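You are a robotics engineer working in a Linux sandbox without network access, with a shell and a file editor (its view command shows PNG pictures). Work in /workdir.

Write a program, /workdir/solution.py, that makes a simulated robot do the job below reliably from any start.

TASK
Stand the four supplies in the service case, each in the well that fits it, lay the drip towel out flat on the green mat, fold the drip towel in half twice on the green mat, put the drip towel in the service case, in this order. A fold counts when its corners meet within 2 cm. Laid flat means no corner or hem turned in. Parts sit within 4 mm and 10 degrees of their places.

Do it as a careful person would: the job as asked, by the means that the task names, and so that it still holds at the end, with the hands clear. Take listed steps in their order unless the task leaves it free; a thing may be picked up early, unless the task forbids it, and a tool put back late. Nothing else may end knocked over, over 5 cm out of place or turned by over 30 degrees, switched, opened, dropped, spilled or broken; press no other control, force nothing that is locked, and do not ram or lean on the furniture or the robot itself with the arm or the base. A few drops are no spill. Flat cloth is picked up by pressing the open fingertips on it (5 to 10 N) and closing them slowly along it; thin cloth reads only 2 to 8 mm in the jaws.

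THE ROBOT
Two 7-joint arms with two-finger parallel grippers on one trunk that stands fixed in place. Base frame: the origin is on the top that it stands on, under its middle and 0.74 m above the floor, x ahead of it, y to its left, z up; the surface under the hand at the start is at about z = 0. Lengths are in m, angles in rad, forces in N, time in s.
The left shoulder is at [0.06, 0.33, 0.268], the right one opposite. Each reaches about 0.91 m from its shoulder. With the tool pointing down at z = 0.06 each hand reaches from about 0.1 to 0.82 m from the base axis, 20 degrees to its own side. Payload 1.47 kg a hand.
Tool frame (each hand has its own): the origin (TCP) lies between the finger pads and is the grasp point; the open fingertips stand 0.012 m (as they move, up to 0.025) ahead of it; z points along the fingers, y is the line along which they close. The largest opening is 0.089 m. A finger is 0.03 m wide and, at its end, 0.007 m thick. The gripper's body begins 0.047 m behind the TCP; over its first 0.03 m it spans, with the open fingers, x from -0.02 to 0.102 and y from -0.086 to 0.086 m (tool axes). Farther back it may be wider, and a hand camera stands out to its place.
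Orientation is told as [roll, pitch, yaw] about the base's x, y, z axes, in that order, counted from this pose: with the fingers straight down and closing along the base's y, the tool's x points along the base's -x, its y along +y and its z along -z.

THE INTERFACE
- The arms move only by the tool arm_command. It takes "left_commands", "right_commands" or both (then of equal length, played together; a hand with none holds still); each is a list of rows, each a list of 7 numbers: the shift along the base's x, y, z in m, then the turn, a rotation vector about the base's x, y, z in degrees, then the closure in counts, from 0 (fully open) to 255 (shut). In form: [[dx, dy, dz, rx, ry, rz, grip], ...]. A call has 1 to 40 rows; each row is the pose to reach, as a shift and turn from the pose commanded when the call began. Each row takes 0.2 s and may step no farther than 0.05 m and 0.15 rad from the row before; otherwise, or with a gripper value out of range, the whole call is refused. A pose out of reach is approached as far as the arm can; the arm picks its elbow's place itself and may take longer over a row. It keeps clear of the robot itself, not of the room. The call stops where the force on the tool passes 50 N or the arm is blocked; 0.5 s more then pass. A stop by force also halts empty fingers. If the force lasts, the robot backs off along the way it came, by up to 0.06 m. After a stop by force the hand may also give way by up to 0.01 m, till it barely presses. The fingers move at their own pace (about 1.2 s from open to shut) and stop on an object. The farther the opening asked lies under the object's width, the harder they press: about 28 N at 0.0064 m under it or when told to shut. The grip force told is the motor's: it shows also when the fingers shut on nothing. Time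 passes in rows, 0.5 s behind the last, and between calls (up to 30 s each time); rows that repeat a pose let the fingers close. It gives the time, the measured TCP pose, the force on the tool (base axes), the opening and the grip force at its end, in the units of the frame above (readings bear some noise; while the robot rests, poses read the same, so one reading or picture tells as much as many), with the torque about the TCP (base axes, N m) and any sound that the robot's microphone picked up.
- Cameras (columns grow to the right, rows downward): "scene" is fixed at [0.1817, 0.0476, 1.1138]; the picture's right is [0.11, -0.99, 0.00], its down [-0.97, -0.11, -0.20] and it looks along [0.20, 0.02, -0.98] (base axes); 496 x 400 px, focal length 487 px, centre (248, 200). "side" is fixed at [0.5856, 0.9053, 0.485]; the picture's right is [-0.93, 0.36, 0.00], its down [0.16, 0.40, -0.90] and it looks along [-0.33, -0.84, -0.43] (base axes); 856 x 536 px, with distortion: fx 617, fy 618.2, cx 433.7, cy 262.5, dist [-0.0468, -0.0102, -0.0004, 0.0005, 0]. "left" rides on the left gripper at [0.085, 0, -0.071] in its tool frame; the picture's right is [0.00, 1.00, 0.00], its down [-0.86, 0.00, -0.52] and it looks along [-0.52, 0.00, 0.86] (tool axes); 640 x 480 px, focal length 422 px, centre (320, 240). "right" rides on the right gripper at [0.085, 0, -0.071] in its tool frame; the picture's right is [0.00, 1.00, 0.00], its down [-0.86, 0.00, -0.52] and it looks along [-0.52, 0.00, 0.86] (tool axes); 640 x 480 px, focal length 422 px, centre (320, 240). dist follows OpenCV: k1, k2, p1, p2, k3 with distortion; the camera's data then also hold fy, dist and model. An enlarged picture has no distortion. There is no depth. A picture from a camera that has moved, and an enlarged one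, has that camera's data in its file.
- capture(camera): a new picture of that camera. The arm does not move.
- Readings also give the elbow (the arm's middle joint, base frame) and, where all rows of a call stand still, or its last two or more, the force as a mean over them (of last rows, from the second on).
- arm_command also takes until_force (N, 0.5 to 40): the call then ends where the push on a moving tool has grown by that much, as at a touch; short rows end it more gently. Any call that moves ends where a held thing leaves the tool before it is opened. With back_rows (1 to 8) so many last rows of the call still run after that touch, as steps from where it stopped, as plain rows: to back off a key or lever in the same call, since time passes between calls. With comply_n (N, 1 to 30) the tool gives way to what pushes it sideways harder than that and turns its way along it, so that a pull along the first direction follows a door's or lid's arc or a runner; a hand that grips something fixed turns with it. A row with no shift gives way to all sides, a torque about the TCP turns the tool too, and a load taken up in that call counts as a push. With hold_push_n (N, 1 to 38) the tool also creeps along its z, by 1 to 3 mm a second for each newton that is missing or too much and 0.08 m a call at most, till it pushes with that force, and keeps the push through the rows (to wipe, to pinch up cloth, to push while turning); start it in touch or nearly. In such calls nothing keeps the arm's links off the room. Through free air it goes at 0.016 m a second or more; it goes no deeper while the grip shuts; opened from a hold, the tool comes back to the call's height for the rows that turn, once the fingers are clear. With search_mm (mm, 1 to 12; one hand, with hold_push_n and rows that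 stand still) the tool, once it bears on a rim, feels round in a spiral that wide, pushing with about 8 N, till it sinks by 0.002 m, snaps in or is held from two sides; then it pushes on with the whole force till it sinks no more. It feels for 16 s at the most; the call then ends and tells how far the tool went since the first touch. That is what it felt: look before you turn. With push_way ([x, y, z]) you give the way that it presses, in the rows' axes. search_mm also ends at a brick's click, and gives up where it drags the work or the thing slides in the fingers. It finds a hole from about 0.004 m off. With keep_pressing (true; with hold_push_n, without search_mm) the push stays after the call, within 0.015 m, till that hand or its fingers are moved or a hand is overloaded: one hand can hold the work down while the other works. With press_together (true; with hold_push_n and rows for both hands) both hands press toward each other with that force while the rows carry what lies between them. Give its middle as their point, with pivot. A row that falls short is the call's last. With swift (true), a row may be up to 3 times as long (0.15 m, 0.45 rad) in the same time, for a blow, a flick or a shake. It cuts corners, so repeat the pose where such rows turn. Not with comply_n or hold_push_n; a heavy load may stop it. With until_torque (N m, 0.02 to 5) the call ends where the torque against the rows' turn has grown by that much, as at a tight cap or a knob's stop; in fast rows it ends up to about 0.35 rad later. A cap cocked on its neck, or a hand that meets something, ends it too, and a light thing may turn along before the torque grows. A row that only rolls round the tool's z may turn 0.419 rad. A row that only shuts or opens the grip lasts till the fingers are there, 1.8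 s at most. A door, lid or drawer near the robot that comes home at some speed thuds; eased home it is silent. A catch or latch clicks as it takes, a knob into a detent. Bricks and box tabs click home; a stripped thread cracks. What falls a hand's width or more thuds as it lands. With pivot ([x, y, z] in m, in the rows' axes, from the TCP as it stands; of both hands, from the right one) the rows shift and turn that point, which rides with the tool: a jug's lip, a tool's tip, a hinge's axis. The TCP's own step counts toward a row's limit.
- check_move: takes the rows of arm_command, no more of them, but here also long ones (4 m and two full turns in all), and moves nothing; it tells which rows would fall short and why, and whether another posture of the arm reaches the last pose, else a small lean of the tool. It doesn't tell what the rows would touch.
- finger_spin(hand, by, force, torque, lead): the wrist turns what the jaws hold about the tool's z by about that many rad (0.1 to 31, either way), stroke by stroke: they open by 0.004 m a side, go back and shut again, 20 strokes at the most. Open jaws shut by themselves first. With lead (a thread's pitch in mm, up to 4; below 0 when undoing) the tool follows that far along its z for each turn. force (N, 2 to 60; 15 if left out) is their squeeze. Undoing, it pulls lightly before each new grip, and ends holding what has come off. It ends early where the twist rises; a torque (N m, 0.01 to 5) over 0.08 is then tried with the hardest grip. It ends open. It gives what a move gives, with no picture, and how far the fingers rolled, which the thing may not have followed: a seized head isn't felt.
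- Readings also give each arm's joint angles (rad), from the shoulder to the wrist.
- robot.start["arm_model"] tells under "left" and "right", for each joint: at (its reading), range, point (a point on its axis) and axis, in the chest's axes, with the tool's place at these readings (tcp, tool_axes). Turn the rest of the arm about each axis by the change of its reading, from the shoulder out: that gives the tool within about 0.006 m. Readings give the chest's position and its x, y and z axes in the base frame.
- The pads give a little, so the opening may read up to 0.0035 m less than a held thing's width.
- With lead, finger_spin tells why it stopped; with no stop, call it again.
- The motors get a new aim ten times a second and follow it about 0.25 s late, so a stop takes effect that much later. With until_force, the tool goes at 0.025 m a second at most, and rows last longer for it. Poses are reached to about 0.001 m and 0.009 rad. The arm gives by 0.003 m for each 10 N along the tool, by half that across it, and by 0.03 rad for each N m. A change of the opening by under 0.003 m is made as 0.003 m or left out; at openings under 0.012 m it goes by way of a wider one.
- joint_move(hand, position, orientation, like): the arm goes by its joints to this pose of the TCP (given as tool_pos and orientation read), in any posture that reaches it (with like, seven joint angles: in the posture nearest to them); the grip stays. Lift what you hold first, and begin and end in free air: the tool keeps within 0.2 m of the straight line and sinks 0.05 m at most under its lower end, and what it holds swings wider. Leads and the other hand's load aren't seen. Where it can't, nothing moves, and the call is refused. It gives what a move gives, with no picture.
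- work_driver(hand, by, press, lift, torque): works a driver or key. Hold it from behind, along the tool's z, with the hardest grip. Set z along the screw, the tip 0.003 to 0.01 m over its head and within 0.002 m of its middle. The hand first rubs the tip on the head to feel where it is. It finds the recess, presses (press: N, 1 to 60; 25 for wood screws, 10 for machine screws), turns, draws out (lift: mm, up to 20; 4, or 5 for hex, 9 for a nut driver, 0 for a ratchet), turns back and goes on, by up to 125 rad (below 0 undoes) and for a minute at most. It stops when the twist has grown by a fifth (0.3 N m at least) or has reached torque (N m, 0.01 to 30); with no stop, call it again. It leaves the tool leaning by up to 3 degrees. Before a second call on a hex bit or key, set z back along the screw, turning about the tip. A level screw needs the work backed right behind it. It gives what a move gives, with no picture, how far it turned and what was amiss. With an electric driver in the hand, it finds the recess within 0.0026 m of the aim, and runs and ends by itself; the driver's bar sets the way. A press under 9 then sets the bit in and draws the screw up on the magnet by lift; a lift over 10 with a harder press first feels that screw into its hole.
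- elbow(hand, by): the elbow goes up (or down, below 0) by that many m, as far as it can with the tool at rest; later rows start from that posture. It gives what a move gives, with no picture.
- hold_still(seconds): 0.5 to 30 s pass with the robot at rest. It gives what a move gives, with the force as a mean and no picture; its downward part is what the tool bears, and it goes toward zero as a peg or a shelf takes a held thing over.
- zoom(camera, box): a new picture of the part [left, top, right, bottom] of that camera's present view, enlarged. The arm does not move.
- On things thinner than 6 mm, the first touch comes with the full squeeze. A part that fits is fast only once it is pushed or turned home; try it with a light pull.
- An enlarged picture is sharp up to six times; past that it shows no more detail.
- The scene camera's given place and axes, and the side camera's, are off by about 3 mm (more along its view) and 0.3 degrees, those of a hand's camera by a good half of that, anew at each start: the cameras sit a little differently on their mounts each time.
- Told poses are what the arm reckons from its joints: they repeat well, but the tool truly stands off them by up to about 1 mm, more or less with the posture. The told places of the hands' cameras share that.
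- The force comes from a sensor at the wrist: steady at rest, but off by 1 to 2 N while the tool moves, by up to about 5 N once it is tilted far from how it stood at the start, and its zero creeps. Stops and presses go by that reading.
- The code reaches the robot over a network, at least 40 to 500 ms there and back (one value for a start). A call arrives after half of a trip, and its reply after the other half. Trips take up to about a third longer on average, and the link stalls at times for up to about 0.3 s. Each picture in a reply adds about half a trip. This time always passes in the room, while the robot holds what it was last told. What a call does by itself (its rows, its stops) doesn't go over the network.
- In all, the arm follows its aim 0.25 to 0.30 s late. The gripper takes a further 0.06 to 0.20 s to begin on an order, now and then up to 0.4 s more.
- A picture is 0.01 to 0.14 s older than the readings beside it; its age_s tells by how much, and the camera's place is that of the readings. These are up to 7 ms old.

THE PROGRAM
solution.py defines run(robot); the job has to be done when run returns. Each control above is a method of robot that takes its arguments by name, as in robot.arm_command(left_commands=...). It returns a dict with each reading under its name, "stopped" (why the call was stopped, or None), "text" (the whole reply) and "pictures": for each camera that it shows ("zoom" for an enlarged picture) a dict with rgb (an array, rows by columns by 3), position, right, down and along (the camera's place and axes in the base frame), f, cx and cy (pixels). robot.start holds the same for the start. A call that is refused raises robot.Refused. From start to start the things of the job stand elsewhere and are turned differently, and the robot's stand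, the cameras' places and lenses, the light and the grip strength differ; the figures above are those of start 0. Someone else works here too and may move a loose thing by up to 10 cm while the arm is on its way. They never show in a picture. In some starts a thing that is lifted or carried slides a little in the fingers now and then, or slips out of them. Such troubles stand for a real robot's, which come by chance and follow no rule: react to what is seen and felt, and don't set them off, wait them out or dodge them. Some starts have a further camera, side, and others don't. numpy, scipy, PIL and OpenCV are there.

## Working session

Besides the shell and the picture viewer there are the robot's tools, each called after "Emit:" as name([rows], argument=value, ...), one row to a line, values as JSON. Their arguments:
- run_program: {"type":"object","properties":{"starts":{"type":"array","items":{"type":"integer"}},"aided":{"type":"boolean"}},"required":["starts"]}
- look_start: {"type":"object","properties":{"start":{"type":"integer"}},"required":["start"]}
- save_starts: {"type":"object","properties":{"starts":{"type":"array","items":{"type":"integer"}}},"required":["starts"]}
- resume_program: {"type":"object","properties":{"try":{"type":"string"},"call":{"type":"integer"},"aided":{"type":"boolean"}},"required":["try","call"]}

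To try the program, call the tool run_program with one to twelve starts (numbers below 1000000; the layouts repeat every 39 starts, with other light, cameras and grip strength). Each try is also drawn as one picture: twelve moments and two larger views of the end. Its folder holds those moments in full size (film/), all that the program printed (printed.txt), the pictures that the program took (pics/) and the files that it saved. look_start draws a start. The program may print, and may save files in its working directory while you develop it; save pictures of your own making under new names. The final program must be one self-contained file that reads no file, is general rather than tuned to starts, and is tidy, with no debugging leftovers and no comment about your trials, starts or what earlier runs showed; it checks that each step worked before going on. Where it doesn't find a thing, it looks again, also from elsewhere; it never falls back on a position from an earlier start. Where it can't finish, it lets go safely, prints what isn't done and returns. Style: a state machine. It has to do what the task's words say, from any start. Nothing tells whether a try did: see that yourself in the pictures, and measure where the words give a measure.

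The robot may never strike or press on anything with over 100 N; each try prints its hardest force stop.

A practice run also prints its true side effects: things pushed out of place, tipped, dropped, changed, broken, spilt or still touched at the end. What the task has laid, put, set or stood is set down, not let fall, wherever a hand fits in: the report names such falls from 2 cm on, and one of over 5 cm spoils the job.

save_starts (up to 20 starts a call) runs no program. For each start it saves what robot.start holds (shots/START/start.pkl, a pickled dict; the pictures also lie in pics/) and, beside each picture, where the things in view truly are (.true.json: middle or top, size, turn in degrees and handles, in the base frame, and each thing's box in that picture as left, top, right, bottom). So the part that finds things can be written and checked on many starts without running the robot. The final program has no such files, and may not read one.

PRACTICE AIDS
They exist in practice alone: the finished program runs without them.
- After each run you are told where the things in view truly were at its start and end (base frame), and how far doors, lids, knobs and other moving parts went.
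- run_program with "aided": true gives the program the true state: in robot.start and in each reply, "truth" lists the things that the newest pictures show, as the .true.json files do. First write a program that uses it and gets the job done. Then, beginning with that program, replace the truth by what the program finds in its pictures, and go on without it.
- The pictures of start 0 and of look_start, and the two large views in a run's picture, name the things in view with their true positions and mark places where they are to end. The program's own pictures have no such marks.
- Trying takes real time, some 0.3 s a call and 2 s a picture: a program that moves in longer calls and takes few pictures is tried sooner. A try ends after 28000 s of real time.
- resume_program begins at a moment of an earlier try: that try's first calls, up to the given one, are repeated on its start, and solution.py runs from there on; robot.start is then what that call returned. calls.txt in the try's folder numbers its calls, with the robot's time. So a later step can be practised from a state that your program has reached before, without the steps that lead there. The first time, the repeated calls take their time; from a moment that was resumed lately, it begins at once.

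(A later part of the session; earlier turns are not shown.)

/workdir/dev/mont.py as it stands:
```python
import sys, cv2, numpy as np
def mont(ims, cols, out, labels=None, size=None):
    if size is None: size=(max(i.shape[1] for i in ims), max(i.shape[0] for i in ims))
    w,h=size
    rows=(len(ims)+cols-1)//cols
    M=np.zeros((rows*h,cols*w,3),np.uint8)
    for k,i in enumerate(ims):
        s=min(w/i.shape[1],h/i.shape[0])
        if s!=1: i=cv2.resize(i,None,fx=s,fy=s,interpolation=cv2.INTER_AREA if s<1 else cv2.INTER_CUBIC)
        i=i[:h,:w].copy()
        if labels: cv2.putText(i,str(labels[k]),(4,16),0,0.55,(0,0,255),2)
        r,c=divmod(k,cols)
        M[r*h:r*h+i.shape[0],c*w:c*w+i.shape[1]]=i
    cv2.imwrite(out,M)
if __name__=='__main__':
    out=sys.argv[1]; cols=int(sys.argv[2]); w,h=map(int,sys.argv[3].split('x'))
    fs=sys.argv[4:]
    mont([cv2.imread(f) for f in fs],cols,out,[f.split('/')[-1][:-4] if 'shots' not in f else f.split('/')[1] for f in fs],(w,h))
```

View /workdir/dev/m0.png

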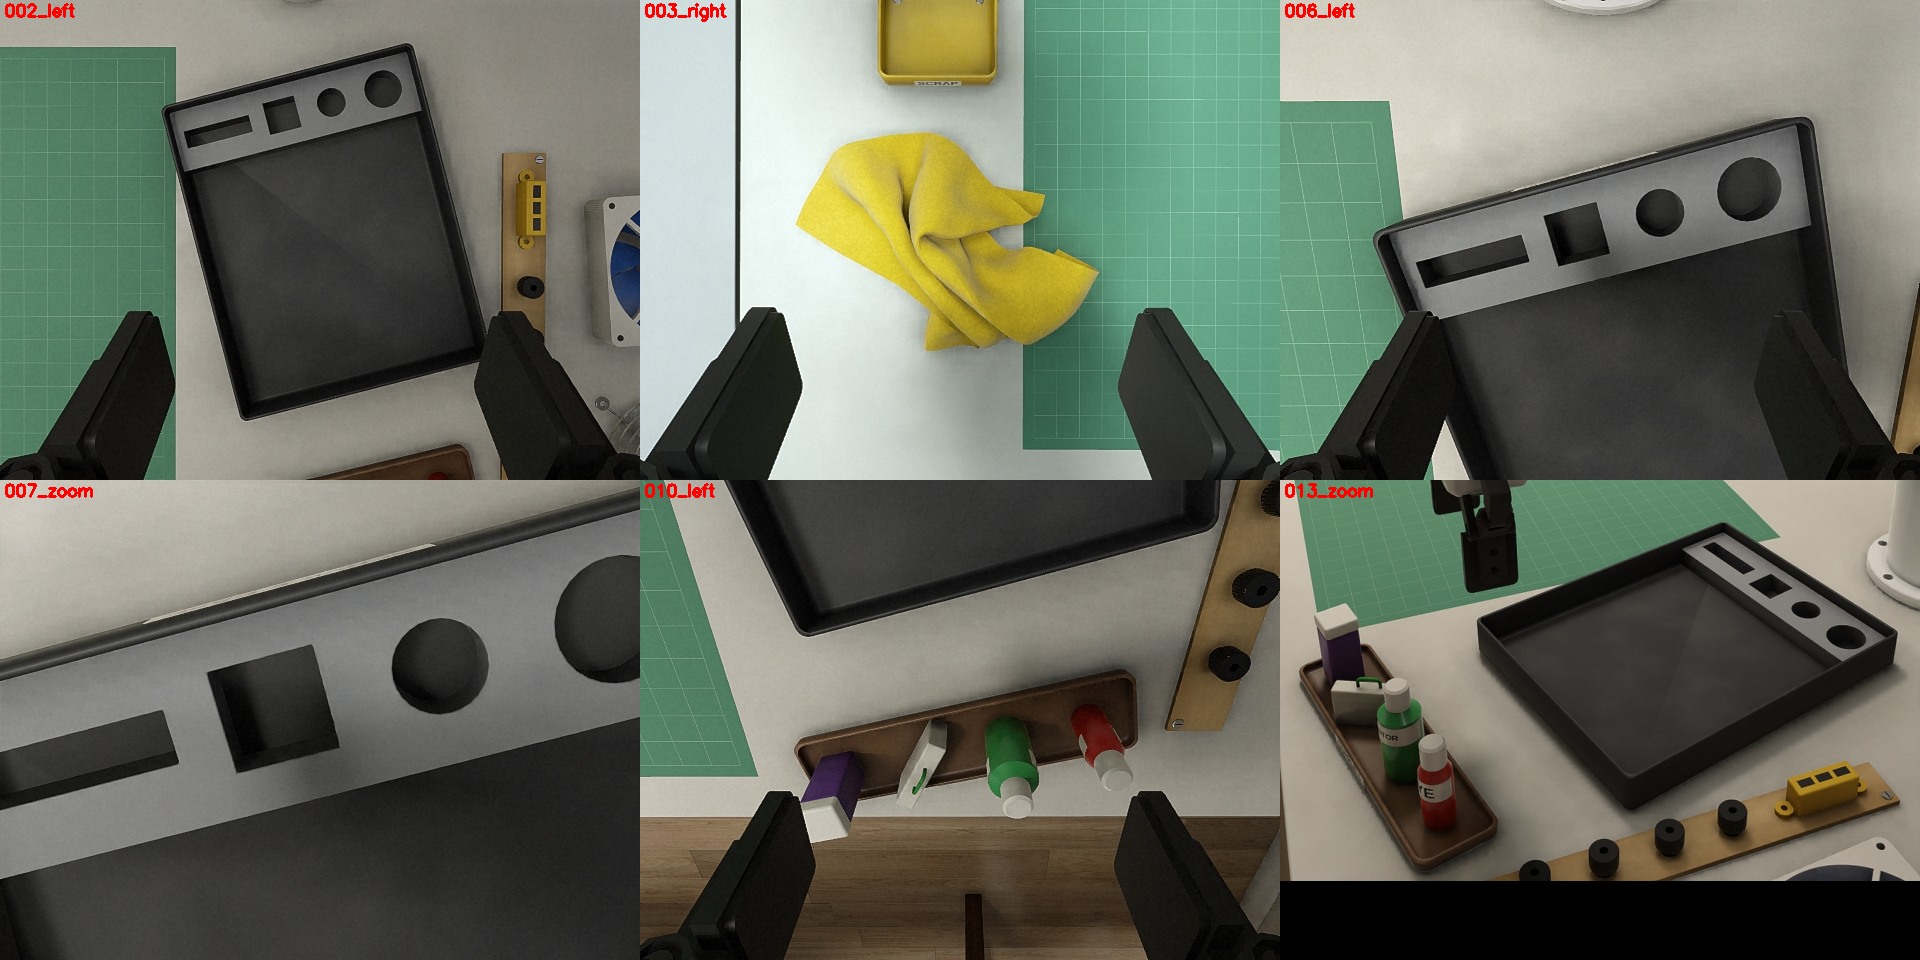

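```bash
cd /workdir; cat > dev/lib0.py <<'E'
import numpy as np, cv2, time, pickle, json
from scipy.spatial.transform import Rotation as Rot
np.set_printoptions(precision=4,suppress=True,linewidth=160)
R0=np.diag([-1.,1.,-1.])
def ori(r,p,y): return Rot.from_euler('xyz',[r,p,y]).as_matrix()@R0
def V(*a): return np.array(a,float)
def unit(v): v=np.asarray(v,float); return v/np.linalg.norm(v)
def frame(z,x):
    z=unit(z); x=np.asarray(x,float); x=unit(x-z*(x@z)); return np.column_stack([x,np.cross(z,x),z])
class Bot:
    def __init__(s,robot):
        s.r=robot; s.st=robot.start
        if 'left_tool_pos' not in s.st: s.st=robot.hold_still(seconds=0.5)
        s.g={h:(255 if s.st[h+'_grip_force']>3 else int(np.clip((0.0887-s.st[h+'_width'])/0.0887*255,0,255))) for h in('left','right')}
    def pose(s,h): return np.array(s.st[h+'_tool_pos']), ori(*s.st[h+'_orientation'])
    def show(s,tag,hs=('left','right')):
        st=s.st
        print(f"[{st['time_s']:.1f}] {tag} stop={st['stopped']}",*[f"| {h[0]} p={st[h+'_tool_pos']} o={st[h+'_orientation']} F={st[h+'_wrist_force']} w={st[h+'_width']} g={st[h+'_grip_force']} q7={st[h+'_joint angles'][6]}" for h in hs])
        if st['stopped']: print('   ',[l for l in st['text'].split('\n') if not l.startswith(('left_','right_','chest','time'))])
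    def path(s,paths,step=0.045,rstep=0.14,tag='',**kw):
        """paths: hand -> list of (p,R[,grip]) waypoints"""
        hs=list(paths); cur={h:s.pose(h) for h in hs}; seq={h:[] for h in hs}; g=dict(s.g)
        for i in range(len(paths[hs[0]])):
            n=1;D={}
            for h in hs:
                w=paths[h][i]; p0,Q=cur[h]; R=Q if w[1] is None else w[1]; p=p0 if w[0] is None else np.array(w[0],float)
                d=p-p0; rv=Rot.from_matrix(R@Q.T).as_rotvec(); g1=w[2] if len(w)>2 else g[h]
                D[h]=(p0,Q,d,rv,g[h],g1); cur[h]=(p,R); g[h]=g1
                n=max(n,int(np.ceil(max(np.linalg.norm(d)/step,np.linalg.norm(rv)/rstep))))
            for h in hs:
                p0,Q,d,rv,g0,g1=D[h]
                seq[h]+=[(p0+d*k/n,Rot.from_rotvec(rv*k/n).as_matrix()@Q,g0+(g1-g0)*k/n) for k in range(1,n+1)]
        N=len(seq[hs[0]]); base={h:s.pose(h) for h in hs}
        for a in range(0,N,40):
            c={h+'_commands':[[float(x) for x in list(p-base[h][0])+list(np.degrees(Rot.from_matrix(R@base[h][1].T).as_rotvec()))]+[int(round(gg))] for p,R,gg in seq[h][a:a+40]] for h in hs}
            t=time.time(); s.st=s.r.arm_command(**c,**kw); s.show(tag+f' real {time.time()-t:.1f}',hs)
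            base={h:seq[h][min(a+39,N-1)][:2] for h in hs}
            if s.st['stopped']: break
        s.g=g
        return s.st['stopped']
    def go(s,left=None,right=None,**kw):
        return s.path({h:[w] for h,w in(('left',left),('right',right)) if w is not None},**kw)
    def rows(s,h,grips,tag='',**kw):
        hs=[h] if isinstance(h,str) else h
        t=time.time(); s.st=s.r.arm_command(**{h+'_commands':[[0,0,0,0,0,0,int(g)] for g in grips] for h in hs},**kw)
        for h in hs: s.g[h]=int(grips[-1])
        s.show(tag+f' real {time.time()-t:.1f}',hs)
    def cap(s,c): return s.r.capture(camera=c)['pictures'][c]
    def zoomat(s,c,p,half):
        pic=s.r.start['pictures'][c] if c in s.r.start.get('pictures',{}) else s.cap(c)
        u,d=proj(pic,np.array(p,float)); r=half*pic['f']/d; H,W=pic['rgb'].shape[:2]
        box=[max(0,u[0]-r),max(0,u[1]-r*H/W),min(W,u[0]+r),min(H,u[1]+r*H/W)]
        return s.r.zoom(camera=c,box=[int(b) for b in box])['pictures']['zoom']
def proj(pic,P):
    d=np.asarray(P)-pic['position']; z=d@pic['along']
    return np.stack([pic['cx']+pic['f']*(d@pic['right'])/z,pic['cy']+pic['f']*(d@pic['down'])/z],-1),z
def ray(pic,uv):
    uv=np.asarray(uv,float)
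    return np.array(pic['along'])+((uv[...,:1]-pic['cx'])*np.array(pic['right'])+(uv[...,1:]-pic['cy'])*np.array(pic['down']))/pic['f']
def onplane(pic,uv,z=0):
    r=ray(pic,uv); return pic['position']+r*((z-pic['position'][2])/r[...,2:])
def loadpic(f):
    p=json.load(open(f[:-4]+'.json'))
    p={k:(np.array(v) if isinstance(v,list) else v) for k,v in p.items()}
    p['rgb']=cv2.imread(f)[...,::-1].copy(); return p
def ortho(pic,c,half,res,z=0):
    n=int(2*half/res); j,i=np.meshgrid(np.arange(n),np.arange(n))
    P=np.stack([c[0]+half-(i+.5)*res,c[1]+half-(j+.5)*res,np.full(i.shape,z)],-1)
    uv,_=proj(pic,P); uv=(uv-.5).astype(np.float32)
    return cv2.remap(pic['rgb'],uv[...,0],uv[...,1],cv2.INTER_LINEAR)
E
cat > solution.py <<'E'
import sys; sys.path.insert(0,'/workdir/dev')
from lib0 import *
def run(robot):
    b=Bot(robot)
    for g in (40,80,120,160,200,230,255,0): b.rows('left',[g])
    tw=[t for t in robot.start['truth'] if t['name']=='drip towel'][0]
    c=np.array(tw['centre']); cs=np.array(tw['own_corners']); k=np.argmax(np.linalg.norm(cs-c,axis=1)); p=cs[k]
    d=unit((c-p)*[1,1,0]); p=p+d*0.025
    yaw=np.arctan2(d[1],d[0])-np.pi/2
    yaw=(yaw+0.3)%np.pi-np.pi-0.3
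    R=ori(0,0,yaw)
    b.go(right=(V(p[0],p[1],0.12),R,110))
    b.go(right=(V(p[0],p[1],0.04),R))
    b.cap('right')
    b.go(right=(V(p[0],p[1],0.01),R),step=0.005,until_force=4)
    b.rows('right',[110,110]+list(np.linspace(110,255,12))+[255]*3,hold_push_n=7)
    b.cap('right')
    b.go(right=(V(p[0],p[1],0.08),R))
    b.cap('right')
    b.go(right=(V(p[0],p[1]+0.05,0.40),R))
    b.go(right=(V(0.38,-0.05,0.50),R),left=(V(0.38,0.3,0.25),frame([0,-1,-0.5],[0,0,1])))
    b.rows('right',[255]*8)
    for c in('left','right','side','scene'): b.cap(c)
E
```

```text
(no output)
```

Emit:
run_program(starts=[0,3,5], aided=true)

```text
start 0: the program ran to its end; ended at 34 s after 24 calls; force stops 0; side effects: none; picture: runs/004_start0/film.png
truly, at the start (base frame, m): service case middle [0.318, 0.353, 0.015], turned -75.0 degrees; inhibitor bottle middle [0.541, 0.398, 0.04], turned 104.0 degrees; dye dropper middle [0.529, 0.448, 0.036], turned 104.0 degrees; test strip tub middle [0.568, 0.288, 0.032], turned 104.0 degrees; power bridge middle [0.555, 0.343, 0.024], turned 154.0 degrees; drip towel middle [0.413, -0.248, 0.019], its own corners [[0.484, -0.247, 0.001], [0.403, -0.164, 0.001], [0.355, -0.176, 0.001], [0.382, -0.396, 0.002]], 29% lying open; green mat top [0.37, 0.015, 0.0], turned -90.0 degrees; service case top [0.342, 0.359, 0.004], turned -75.0 degrees; brown supply tray middle [0.548, 0.371, 0.005], turned 104.0 degrees; fan nut middle [0.488, 0.52, 0.012], turned -90.0 degrees; fan nut middle [0.446, 0.52, 0.012], turned -90.0 degrees; fan nut middle [0.404, 0.52, 0.012], turned -90.0 degrees; fan nut middle [0.362, 0.52, 0.012], turned -90.0 degrees; finger guard middle [0.51, 0.645, 0.008], turned 95.0 degrees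; fan hub middle [0.298, 0.52, 0.014], turned 90.0 degrees; radiator fan middle [0.345, 0.635, 0.013], turned 94.0 degrees
truly, at the end (base frame, m): service case middle [0.318, 0.353, 0.015], turned -75.0 degrees; inhibitor bottle middle [0.541, 0.398, 0.04], turned 104.0 degrees; dye dropper middle [0.529, 0.448, 0.036], turned 104.0 degrees; test strip tub middle [0.568, 0.288, 0.032], turned 104.0 degrees; power bridge middle [0.555, 0.343, 0.024], turned 154.0 degrees; drip towel middle [0.413, -0.248, 0.019], its own corners [[0.484, -0.247, 0.001], [0.403, -0.164, 0.001], [0.355, -0.176, 0.001], [0.382, -0.396, 0.002]], 29% lying open; green mat top [0.37, 0.015, 0.0], turned -90.0 degrees; service case top [0.342, 0.359, 0.004], turned -75.0 degrees; brown supply tray middle [0.548, 0.371, 0.005], turned 104.0 degrees; fan nut middle [0.488, 0.52, 0.012], turned -90.0 degrees; fan nut middle [0.446, 0.52, 0.012], turned -90.0 degrees; fan nut middle [0.404, 0.52, 0.012], turned -90.0 degrees; fan nut middle [0.362, 0.52, 0.012], turned -90.0 degrees; fan hub middle [0.298, 0.52, 0.014], turned 90.0 degrees; finger guard middle [0.51, 0.645, 0.008], turned 95.0 degrees; radiator fan middle [0.345, 0.635, 0.013], turned 94.0 degrees
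[1.2]  real 1.7 stop=None | l p=[0.5602, 0.3453, 0.243] o=[0.0, -0.002, 0.001] F=[0.2, 0.0, 0.0] w=0.0747 g=0.1 q7=-2.581
[2.8]  real 2.1 stop=None | l p=[0.5602, 0.3453, 0.243] o=[0.0, -0.002, 0.001] F=[0.0, 0.1, 0.1] w=0.0608 g=0.2 q7=-2.581
[4.4]  real 2.1 stop=None | l p=[0.5602, 0.3453, 0.243] o=[0.0, -0.002, 0.001] F=[0.1, 0.0, -0.1] w=0.0468 g=0.1 q7=-2.581
[5.9]  real 2.1 stop=None | l p=[0.5602, 0.3453, 0.243] o=[0.0, -0.002, 0.001] F=[0.2, -0.2, -0.1] w=0.0329 g=0.1 q7=-2.581
[7.4]  real 2.7 stop=None | l p=[0.5602, 0.3453, 0.2429] o=[0.0, -0.002, 0.001] F=[0.0, -0.1, 0.0] w=0.0189 g=0.1 q7=-2.581
[8.8]  real 1.7 stop=None | l p=[0.5602, 0.3453, 0.2429] o=[0.0, -0.002, 0.001] F=[0.0, -0.1, 0.1] w=0.0081 g=0.0 q7=-2.581
[10.3]  real 2.1 stop=None | l p=[0.5602, 0.3453, 0.2428] o=[0.0, -0.002, 0.001] F=[0.0, 0.0, -0.1] w=0.0 g=22.8 q7=-2.581
[12.7]  real 3.0 stop=None | l p=[0.5603, 0.3453, 0.2427] o=[0.0, -0.002, 0.001] F=[0.0, 0.2, -0.2] w=0.0887 g=0.1 q7=-2.581
[16.7]  real 5.9 stop=None | r p=[0.4208, -0.2257, 0.1962] o=[-0.002, 0.002, 1.299] F=[0.1, 0.3, 0.2] w=0.0725 g=0.1 q7=-3.063
[19.2]  real 3.4 stop=None | r p=[0.4206, -0.2246, 0.1951] o=[-0.002, 0.002, 1.299] F=[0.0, -0.1, 0.2] w=0.0505 g=0.1 q7=-3.061
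[21.2]  real 2.5 stop=None | r p=[0.4196, -0.2251, 0.1953] o=[-0.002, 0.002, 1.299] F=[0.0, -0.1, 0.1] w=0.0505 g=0.0 q7=-3.06
[22.4]  real 1.8 stop=None | r p=[0.4185, -0.225, 0.195] o=[0.007, 0.005, 1.307] F=[0.2, 0.0, 0.1] w=0.0505 g=0.1 q7=-3.063
[24.0]  real 1.9 stop=None | r p=[0.4176, -0.224, 0.1885] o=[0.004, 0.014, 1.299] F=[-0.1, 0.2, 0.2] w=0.0505 g=0.1 q7=-3.054
[26.3]  real 2.6 stop=None | r p=[0.4177, -0.224, 0.1885] o=[0.003, 0.012, 1.299] F=[0.0, 0.1, 0.0] w=0.0 g=19.0 q7=-3.056
[28.1]  real 2.2 stop=None | r p=[0.4164, -0.2242, 0.1905] o=[0.004, 0.012, 1.307] F=[0.0, 0.2, 0.1] w=0.0 g=18.6 q7=-3.061
[29.3]  real 2.1 stop=None | l p=[0.5476, 0.3422, 0.2437] o=[-0.059, 0.06, 0.103] F=[0.0, 0.3, -0.2] w=0.0887 g=0.1 q7=-2.506 | r p=[0.4141, -0.2187, 0.199] o=[0.005, 0.011, 1.341] F=[0.1, -0.1, 0.1] w=0.0 g=19.1 q7=-3.061
[31.8]  real 2.0 stop=None | r p=[0.414, -0.2188, 0.1989] o=[0.005, 0.011, 1.341] F=[0.0, 0.0, 0.0] w=0.0 g=18.5 q7=-3.061

start 3: the program ran to its end; ended at 38 s after 23 calls; force stops 0; side effects: drip towel is still touched; picture: runs/004_start3/film.png
truly, at the start (base frame, m): service case middle [0.355, 0.29, 0.015], turned 90.0 degrees; inhibitor bottle middle [0.544, 0.329, 0.04], turned 87.0 degrees; dye dropper middle [0.548, 0.38, 0.036], turned 87.0 degrees; test strip tub middle [0.538, 0.216, 0.032], turned 87.0 degrees; power bridge middle [0.541, 0.273, 0.024], turned 137.0 degrees; drip towel middle [0.438, -0.34, 0.019], its own corners [[0.513, -0.349, 0.001], [0.444, -0.267, 0.001], [0.37, -0.248, 0.001], [0.362, -0.46, 0.001]], 28% lying open; green mat top [0.37, -0.035, 0.0], turned -90.0 degrees; service case top [0.331, 0.29, 0.004], turned 90.0 degrees; brown supply tray middle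 [0.543, 0.301, 0.005], turned 87.0 degrees; fan nut middle [0.446, 0.47, 0.012], turned -90.0 degrees; fan nut middle [0.488, 0.47, 0.012], turned -90.0 degrees; fan nut middle [0.404, 0.47, 0.012], turned -90.0 degrees; fan nut middle [0.362, 0.47, 0.012], turned -90.0 degrees; fan hub middle [0.298, 0.47, 0.014], turned 90.0 degrees; radiator fan middle [0.345, 0.585, 0.013], turned 94.0 degrees; finger guard middle [0.51, 0.595, 0.008], turned 95.0 degrees
truly, at the end (base frame, m): service case middle [0.355, 0.29, 0.015], turned 90.0 degrees; inhibitor bottle middle [0.544, 0.329, 0.04], turned 87.0 degrees; dye dropper middle [0.548, 0.38, 0.036], turned 87.0 degrees; test strip tub middle [0.538, 0.216, 0.032], turned 87.0 degrees; power bridge middle [0.541, 0.273, 0.024], turned 137.0 degrees; drip towel middle [0.37, -0.038, 0.33], its own corners [[0.382, -0.123, 0.217], [0.352, -0.027, 0.144], [0.33, -0.054, 0.301], [0.382, -0.051, 0.472]], 11% lying open; green mat top [0.37, -0.035, 0.0], turned -90.0 degrees; service case top [0.331, 0.29, 0.004], turned 90.0 degrees; fan nut middle [0.362, 0.47, 0.012], turned -90.0 degrees; fan nut middle [0.404, 0.47, 0.012], turned -90.0 degrees; brown supply tray middle [0.543, 0.301, 0.005], turned 87.0 degrees; fan nut middle [0.446, 0.47, 0.012], turned -90.0 degrees; fan hub middle [0.298, 0.47, 0.014], turned 90.0 degrees; fan nut middle [0.488, 0.47, 0.012], turned -90.0 degrees; radiator fan middle [0.345, 0.585, 0.013], turned 94.0 degrees; finger guard middle [0.51, 0.595, 0.008], turned 95.0 degrees
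[1.2]  real 1.7 stop=None | l p=[0.4563, 0.29, 0.3144] o=[0.0, 0.0, 0.0] F=[0.0, 0.0, 0.0] w=0.0748 g=0.0 q7=-2.697
[2.5]  real 1.9 stop=None | l p=[0.4563, 0.29, 0.3144] o=[0.0, 0.0, 0.0] F=[0.0, -0.1, -0.1] w=0.0608 g=0.0 q7=-2.697
[3.7]  real 1.7 stop=None | l p=[0.4563, 0.29, 0.3143] o=[0.0, 0.0, 0.0] F=[0.1, -0.1, 0.0] w=0.0468 g=0.0 q7=-2.697
[5.0]  real 1.7 stop=None | l p=[0.4563, 0.29, 0.3143] o=[0.0, 0.0, 0.0] F=[0.1, 0.0, 0.0] w=0.0328 g=0.1 q7=-2.697
[6.2]  real 2.1 stop=None | l p=[0.4563, 0.29, 0.3142] o=[0.0, 0.0, 0.0] F=[0.0, 0.0, 0.0] w=0.0188 g=0.0 q7=-2.697
[7.5]  real 2.4 stop=None | l p=[0.4563, 0.29, 0.3142] o=[0.0, 0.0, 0.0] F=[0.1, -0.1, -0.1] w=0.008 g=0.1 q7=-2.697
[8.7]  real 1.9 stop=None | l p=[0.4563, 0.29, 0.3141] o=[0.0, 0.0, 0.0] F=[0.0, 0.0, -0.1] w=0.0 g=22.4 q7=-2.697
[10.8]  real 2.6 stop=None | l p=[0.4563, 0.29, 0.314] o=[0.0, 0.0, 0.0] F=[-0.1, 0.0, -0.1] w=0.0884 g=0.2 q7=-2.697
[13.2]  real 3.8 stop=None | r p=[0.3745, -0.4394, 0.1201] o=[-0.001, 0.007, -0.562] F=[-0.2, -0.2, -0.1] w=0.0504 g=0.2 q7=-2.648
[14.3]  real 3.6 stop=None | r p=[0.3767, -0.4382, 0.0401] o=[0.002, -0.007, -0.567] F=[0.2, -0.6, -0.3] w=0.0504 g=0.1 q7=-2.822
[16.3]  real 7.6 stop=stopped in row 5 (right hand): the force on the tool changed by as much as was asked; the commanded pose now lies on the row's line, as far along as the tool got | r p=[0.377, -0.4389, 0.0258] o=[0.004, -0.009, -0.565] F=[-0.3, -0.6, 2.6] w=0.0504 g=0.9 q7=-2.941
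    ["right joints allow a turn about the tool's z of: [6.283, 0.0]", "stopped in row 5 (right hand): the force on the tool changed by as much as was asked; the commanded pose now lies on the row's line, as far along as the tool got"]
[26.7]  real 40.6 stop=None | r p=[0.377, -0.4393, 0.0278] o=[-0.002, -0.005, -0.56] F=[-0.7, -0.4, 7.1] w=0.0068 g=13.5 q7=-2.927
[27.9]  real 4.7 stop=None | r p=[0.3744, -0.438, 0.0783] o=[0.002, 0.002, -0.569] F=[-0.2, 0.0, -0.4] w=0.0064 g=12.9 q7=-2.677
[30.4]  real 12.3 stop=None | r p=[0.3746, -0.389, 0.3993] o=[0.0, 0.002, -0.569] F=[0.0, 0.1, -0.5] w=0.0064 g=12.9 q7=-2.506
[34.6]  real 19.0 stop=None | l p=[0.38, 0.2998, 0.25] o=[0.005, 1.105, 1.574] F=[0.4, -0.2, -0.9] w=0.0884 g=0.0 q7=-2.025 | r p=[0.3806, -0.0515, 0.5008] o=[-0.002, 0.002, -0.562] F=[0.1, -0.1, -0.3] w=0.0064 g=12.4 q7=-1.866
[37.6]  real 10.7 stop=None | r p=[0.3805, -0.05, 0.5003] o=[-0.002, 0.002, -0.56] F=[0.2, -0.1, -0.2] w=0.0064 g=13.0 q7=-1.862

start 5: the program ran to its end; ended at 41 s after 23 calls; force stops 0; side effects: drip towel is still touched; picture: runs/004_start5/film.png
truly, at the start (base frame, m): service case middle [0.355, 0.39, 0.015], turned 90.0 degrees; inhibitor bottle middle [0.565, 0.437, 0.04], turned 92.0 degrees; dye dropper middle [0.563, 0.489, 0.036], turned 92.0 degrees; test strip tub middle [0.569, 0.324, 0.032], turned 92.0 degrees; power bridge middle [0.567, 0.381, 0.024], turned 142.0 degrees; drip towel middle [0.423, -0.249, 0.018], its own corners [[0.495, -0.252, 0.001], [0.419, -0.181, 0.001], [0.374, -0.168, 0.001], [0.338, -0.386, 0.001]], 30% lying open; green mat top [0.37, 0.065, 0.0], turned -90.0 degrees; service case top [0.331, 0.39, 0.004], turned 90.0 degrees; brown supply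 tray middle [0.566, 0.409, 0.005], turned 92.0 degrees; fan nut middle [0.362, 0.57, 0.012], turned -90.0 degrees; fan nut middle [0.404, 0.57, 0.012], turned -90.0 degrees; fan hub middle [0.298, 0.57, 0.014], turned 90.0 degrees; fan nut middle [0.446, 0.57, 0.012], turned -90.0 degrees; fan nut middle [0.488, 0.57, 0.012], turned -90.0 degrees
truly, at the end (base frame, m): service case middle [0.355, 0.39, 0.015], turned 90.0 degrees; inhibitor bottle middle [0.565, 0.437, 0.04], turned 92.0 degrees; dye dropper middle [0.563, 0.489, 0.036], turned 92.0 degrees; test strip tub middle [0.569, 0.324, 0.032], turned 92.0 degrees; power bridge middle [0.567, 0.381, 0.024], turned 142.0 degrees; drip towel middle [0.374, -0.047, 0.284], its own corners [[0.383, -0.153, 0.24], [0.386, -0.014, 0.083], [0.345, 0.018, 0.214], [0.377, -0.049, 0.478]], 14% lying open; green mat top [0.37, 0.065, 0.0], turned -90.0 degrees; service case top [0.331, 0.39, 0.004], turned 90.0 degrees; brown supply tray middle [0.566, 0.409, 0.005], turned 92.0 degrees; fan nut middle [0.362, 0.57, 0.012], turned -90.0 degrees; fan nut middle [0.404, 0.57, 0.012], turned -90.0 degrees; fan nut middle [0.446, 0.57, 0.012], turned -90.0 degrees; fan hub middle [0.298, 0.57, 0.014], turned 90.0 degrees; fan nut middle [0.488, 0.57, 0.012], turned -90.0 degrees
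None | l p=[0.3657, 0.2841, 0.3121] o=[-0.004, 0.0, 0.002] F=[0.0, 0.0, -0.2] w=0.0748 g=0.1 q7=-2.489
[2.7]  real 1.8 stop=None | l p=[0.3657, 0.2841, 0.3121] o=[-0.004, 0.0, 0.002] F=[0.0, 0.0, 0.0] w=0.0609 g=0.0 q7=-2.489
[4.0]  real 1.9 stop=None | l p=[0.3657, 0.2841, 0.312] o=[-0.004, -0.001, 0.002] F=[0.1, 0.2, 0.0] w=0.0467 g=0.0 q7=-2.489
[5.3]  real 1.8 stop=None | l p=[0.3657, 0.2841, 0.312] o=[-0.004, -0.001, 0.002] F=[0.1, 0.0, 0.1] w=0.0328 g=0.1 q7=-2.489
[6.7]  real 2.6 stop=None | l p=[0.3657, 0.2841, 0.312] o=[-0.004, -0.001, 0.002] F=[-0.2, 0.0, -0.3] w=0.0189 g=0.0 q7=-2.489
[7.8]  real 1.5 stop=None | l p=[0.3657, 0.2841, 0.312] o=[-0.004, -0.001, 0.002] F=[0.0, 0.2, -0.1] w=0.008 g=0.0 q7=-2.489
[9.2]  real 1.8 stop=None | l p=[0.3657, 0.2841, 0.312] o=[-0.004, -0.001, 0.002] F=[0.0, 0.1, 0.2] w=0.0 g=22.6 q7=-2.489
[11.3]  real 2.7 stop=None | l p=[0.3657, 0.2841, 0.3119] o=[-0.004, -0.001, 0.002] F=[0.1, -0.1, -0.2] w=0.0887 g=0.1 q7=-2.489
[14.7]  real 5.5 stop=None | r p=[0.3517, -0.3642, 0.1199] o=[0.004, 0.002, -0.553] F=[0.2, 0.0, -0.1] w=0.0503 g=0.1 q7=-2.704
[15.8]  real 2.6 stop=None | r p=[0.3504, -0.3647, 0.0406] o=[-0.003, 0.005, -0.553] F=[-0.1, -0.1, -0.3] w=0.0503 g=0.1 q7=-2.697
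[18.0]  real 7.2 stop=stopped in row 6 (right hand): the force on the tool changed by as much as was asked; the commanded pose now lies on the row's line, as far along as the tool got | r p=[0.3526, -0.3646, 0.0242] o=[-0.005, -0.005, -0.562] F=[0.1, 0.1, 0.9] w=0.0503 g=0.7 q7=-2.676
    ["right joints allow a turn about the tool's z of: [5.934, -0.349]", "stopped in row 6 (right hand): the force on the tool changed by as much as was asked; the commanded pose now lies on the row's line, as far along as the tool got"]
[29.5]  real 37.2 stop=None | r p=[0.3537, -0.3649, 0.0256] o=[0.0, -0.011, -0.555] F=[0.3, 1.6, 6.8] w=0.0036 g=3.8 q7=-2.686
[31.5]  real 6.1 stop=None | r p=[0.3494, -0.3649, 0.0763] o=[-0.002, 0.007, -0.557] F=[0.1, 0.1, 0.0] w=0.0024 g=28.0 q7=-2.691
[34.2]  real 9.6 stop=None | r p=[0.3512, -0.3147, 0.4002] o=[0.0, -0.002, -0.559] F=[0.3, -0.1, -0.4] w=0.0024 g=27.4 q7=-2.571
[37.7]  real 12.7 stop=None | l p=[0.3796, 0.3005, 0.2496] o=[0.002, 1.108, 1.571] F=[0.0, -0.5, 0.3] w=0.0887 g=0.0 q7=-1.894 | r p=[0.38, -0.0504, 0.5002] o=[0.004, 0.005, -0.55] F=[0.2, 0.2, -0.5] w=0.0024 g=27.8 q7=-1.878
[40.0]  real 8.0 stop=None | r p=[0.38, -0.0504, 0.5001] o=[0.004, 0.005, -0.55] F=[0.0, -0.1, -0.5] w=0.0024 g=27.6 q7=-1.88
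```

```bash
cd /workdir; ls runs; cut -c1-260 runs/*_start3/printed.txt; ls -la --time-style=full-iso runs/*/printed.txt runs/*/solution.py
```

```text
003_start0
004_start0
004_start3
004_start5
[1.2]  real 1.7 stop=None | l p=[0.4563, 0.29, 0.3144] o=[0.0, 0.0, 0.0] F=[0.0, 0.0, 0.0] w=0.0748 g=0.0 q7=-2.697
[2.5]  real 1.9 stop=None | l p=[0.4563, 0.29, 0.3144] o=[0.0, 0.0, 0.0] F=[0.0, -0.1, -0.1] w=0.0608 g=0.0 q7=-2.697
[3.7]  real 1.7 stop=None | l p=[0.4563, 0.29, 0.3143] o=[0.0, 0.0, 0.0] F=[0.1, -0.1, 0.0] w=0.0468 g=0.0 q7=-2.697
[5.0]  real 1.7 stop=None | l p=[0.4563, 0.29, 0.3143] o=[0.0, 0.0, 0.0] F=[0.1, 0.0, 0.0] w=0.0328 g=0.1 q7=-2.697
[6.2]  real 2.1 stop=None | l p=[0.4563, 0.29, 0.3142] o=[0.0, 0.0, 0.0] F=[0.0, 0.0, 0.0] w=0.0188 g=0.0 q7=-2.697
[7.5]  real 2.4 stop=None | l p=[0.4563, 0.29, 0.3142] o=[0.0, 0.0, 0.0] F=[0.1, -0.1, -0.1] w=0.008 g=0.1 q7=-2.697
[8.7]  real 1.9 stop=None | l p=[0.4563, 0.29, 0.3141] o=[0.0, 0.0, 0.0] F=[0.0, 0.0, -0.1] w=0.0 g=22.4 q7=-2.697
[10.8]  real 2.6 stop=None | l p=[0.4563, 0.29, 0.314] o=[0.0, 0.0, 0.0] F=[-0.1, 0.0, -0.1] w=0.0884 g=0.2 q7=-2.697
[13.2]  real 3.8 stop=None | r p=[0.3745, -0.4394, 0.1201] o=[-0.001, 0.007, -0.562] F=[-0.2, -0.2, -0.1] w=0.0504 g=0.2 q7=-2.648
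[14.3]  real 3.6 stop=None | r p=[0.3767, -0.4382, 0.0401] o=[0.002, -0.007, -0.567] F=[0.2, -0.6, -0.3] w=0.0504 g=0.1 q7=-2.822
[16.3]  real 7.6 stop=stopped in row 5 (right hand): the force on the tool changed by as much as was asked; the commanded pose now lies on the row's line, as far along as the tool got | r p=[0.377, -0.4389, 0.0258] o=[0.004, -0.009, -0.565] F=[-0.3, -0.6, 2.6]
    ["right joints allow a turn about the tool's z of: [6.283, 0.0]", "stopped in row 5 (right hand): the force on the tool changed by as much as was asked; the commanded pose now lies on the row's line, as far along as the tool got"]
[26.7]  real 40.6 stop=None | r p=[0.377, -0.4393, 0.0278] o=[-0.002, -0.005, -0.56] F=[-0.7, -0.4, 7.1] w=0.0068 g=13.5 q7=-2.927
[27.9]  real 4.7 stop=None | r p=[0.3744, -0.438, 0.0783] o=[0.002, 0.002, -0.569] F=[-0.2, 0.0, -0.4] w=0.0064 g=12.9 q7=-2.677
[30.4]  real 12.3 stop=None | r p=[0.3746, -0.389, 0.3993] o=[0.0, 0.002, -0.569] F=[0.0, 0.1, -0.5] w=0.0064 g=12.9 q7=-2.506
[34.6]  real 19.0 stop=None | l p=[0.38, 0.2998, 0.25] o=[0.005, 1.105, 1.574] F=[0.4, -0.2, -0.9] w=0.0884 g=0.0 q7=-2.025 | r p=[0.3806, -0.0515, 0.5008] o=[-0.002, 0.002, -0.562] F=[0.1, -0.1, -0.3] w=0.0064 g=12.4 q7=-1.866
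[37.6]  real 10.7 stop=None | r p=[0.3805, -0.05, 0.5003] o=[-0.002, 0.002, -0.56] F=[0.2, -0.1, -0.2] w=0.0064 g=13.0 q7=-1.862
-rw-r--r-- 1 agent agent 10908 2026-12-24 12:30:46.903726326 +0000 runs/003_start0/printed.txt
-rw-r--r-- 1 agent agent  2221 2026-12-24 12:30:20.645596197 +0000 runs/003_start0/solution.py
-rw-r--r-- 1 agent agent  2212 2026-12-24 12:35:12.827981183 +0000 runs/004_start0/printed.txt
-rw-r--r-- 1 agent agent  1009 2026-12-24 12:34:24.062377770 +0000 runs/004_start0/solution.py
-rw-r--r-- 1 agent agent  2459 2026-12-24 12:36:32.053193916 +0000 runs/004_start3/printed.txt
-rw-r--r-- 1 agent agent  1009 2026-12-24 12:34:28.302975183 +0000 runs/004_start3/solution.py
-rw-r--r-- 1 agent agent  2521 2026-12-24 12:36:18.841032062 +0000 runs/004_start5/printed.txt
-rw-r--r-- 1 agent agent  1009 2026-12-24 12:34:27.544362917 +0000 runs/004_start5/solution.py
```

```bash
cd /workdir; python3 dev/mont.py dev/m0.png 4 496x372 $(ls runs/004_start3/pics/0[12]*.png)  $(ls runs/004_start5/pics/0[12]*.png)
```

```text
(no output)
```

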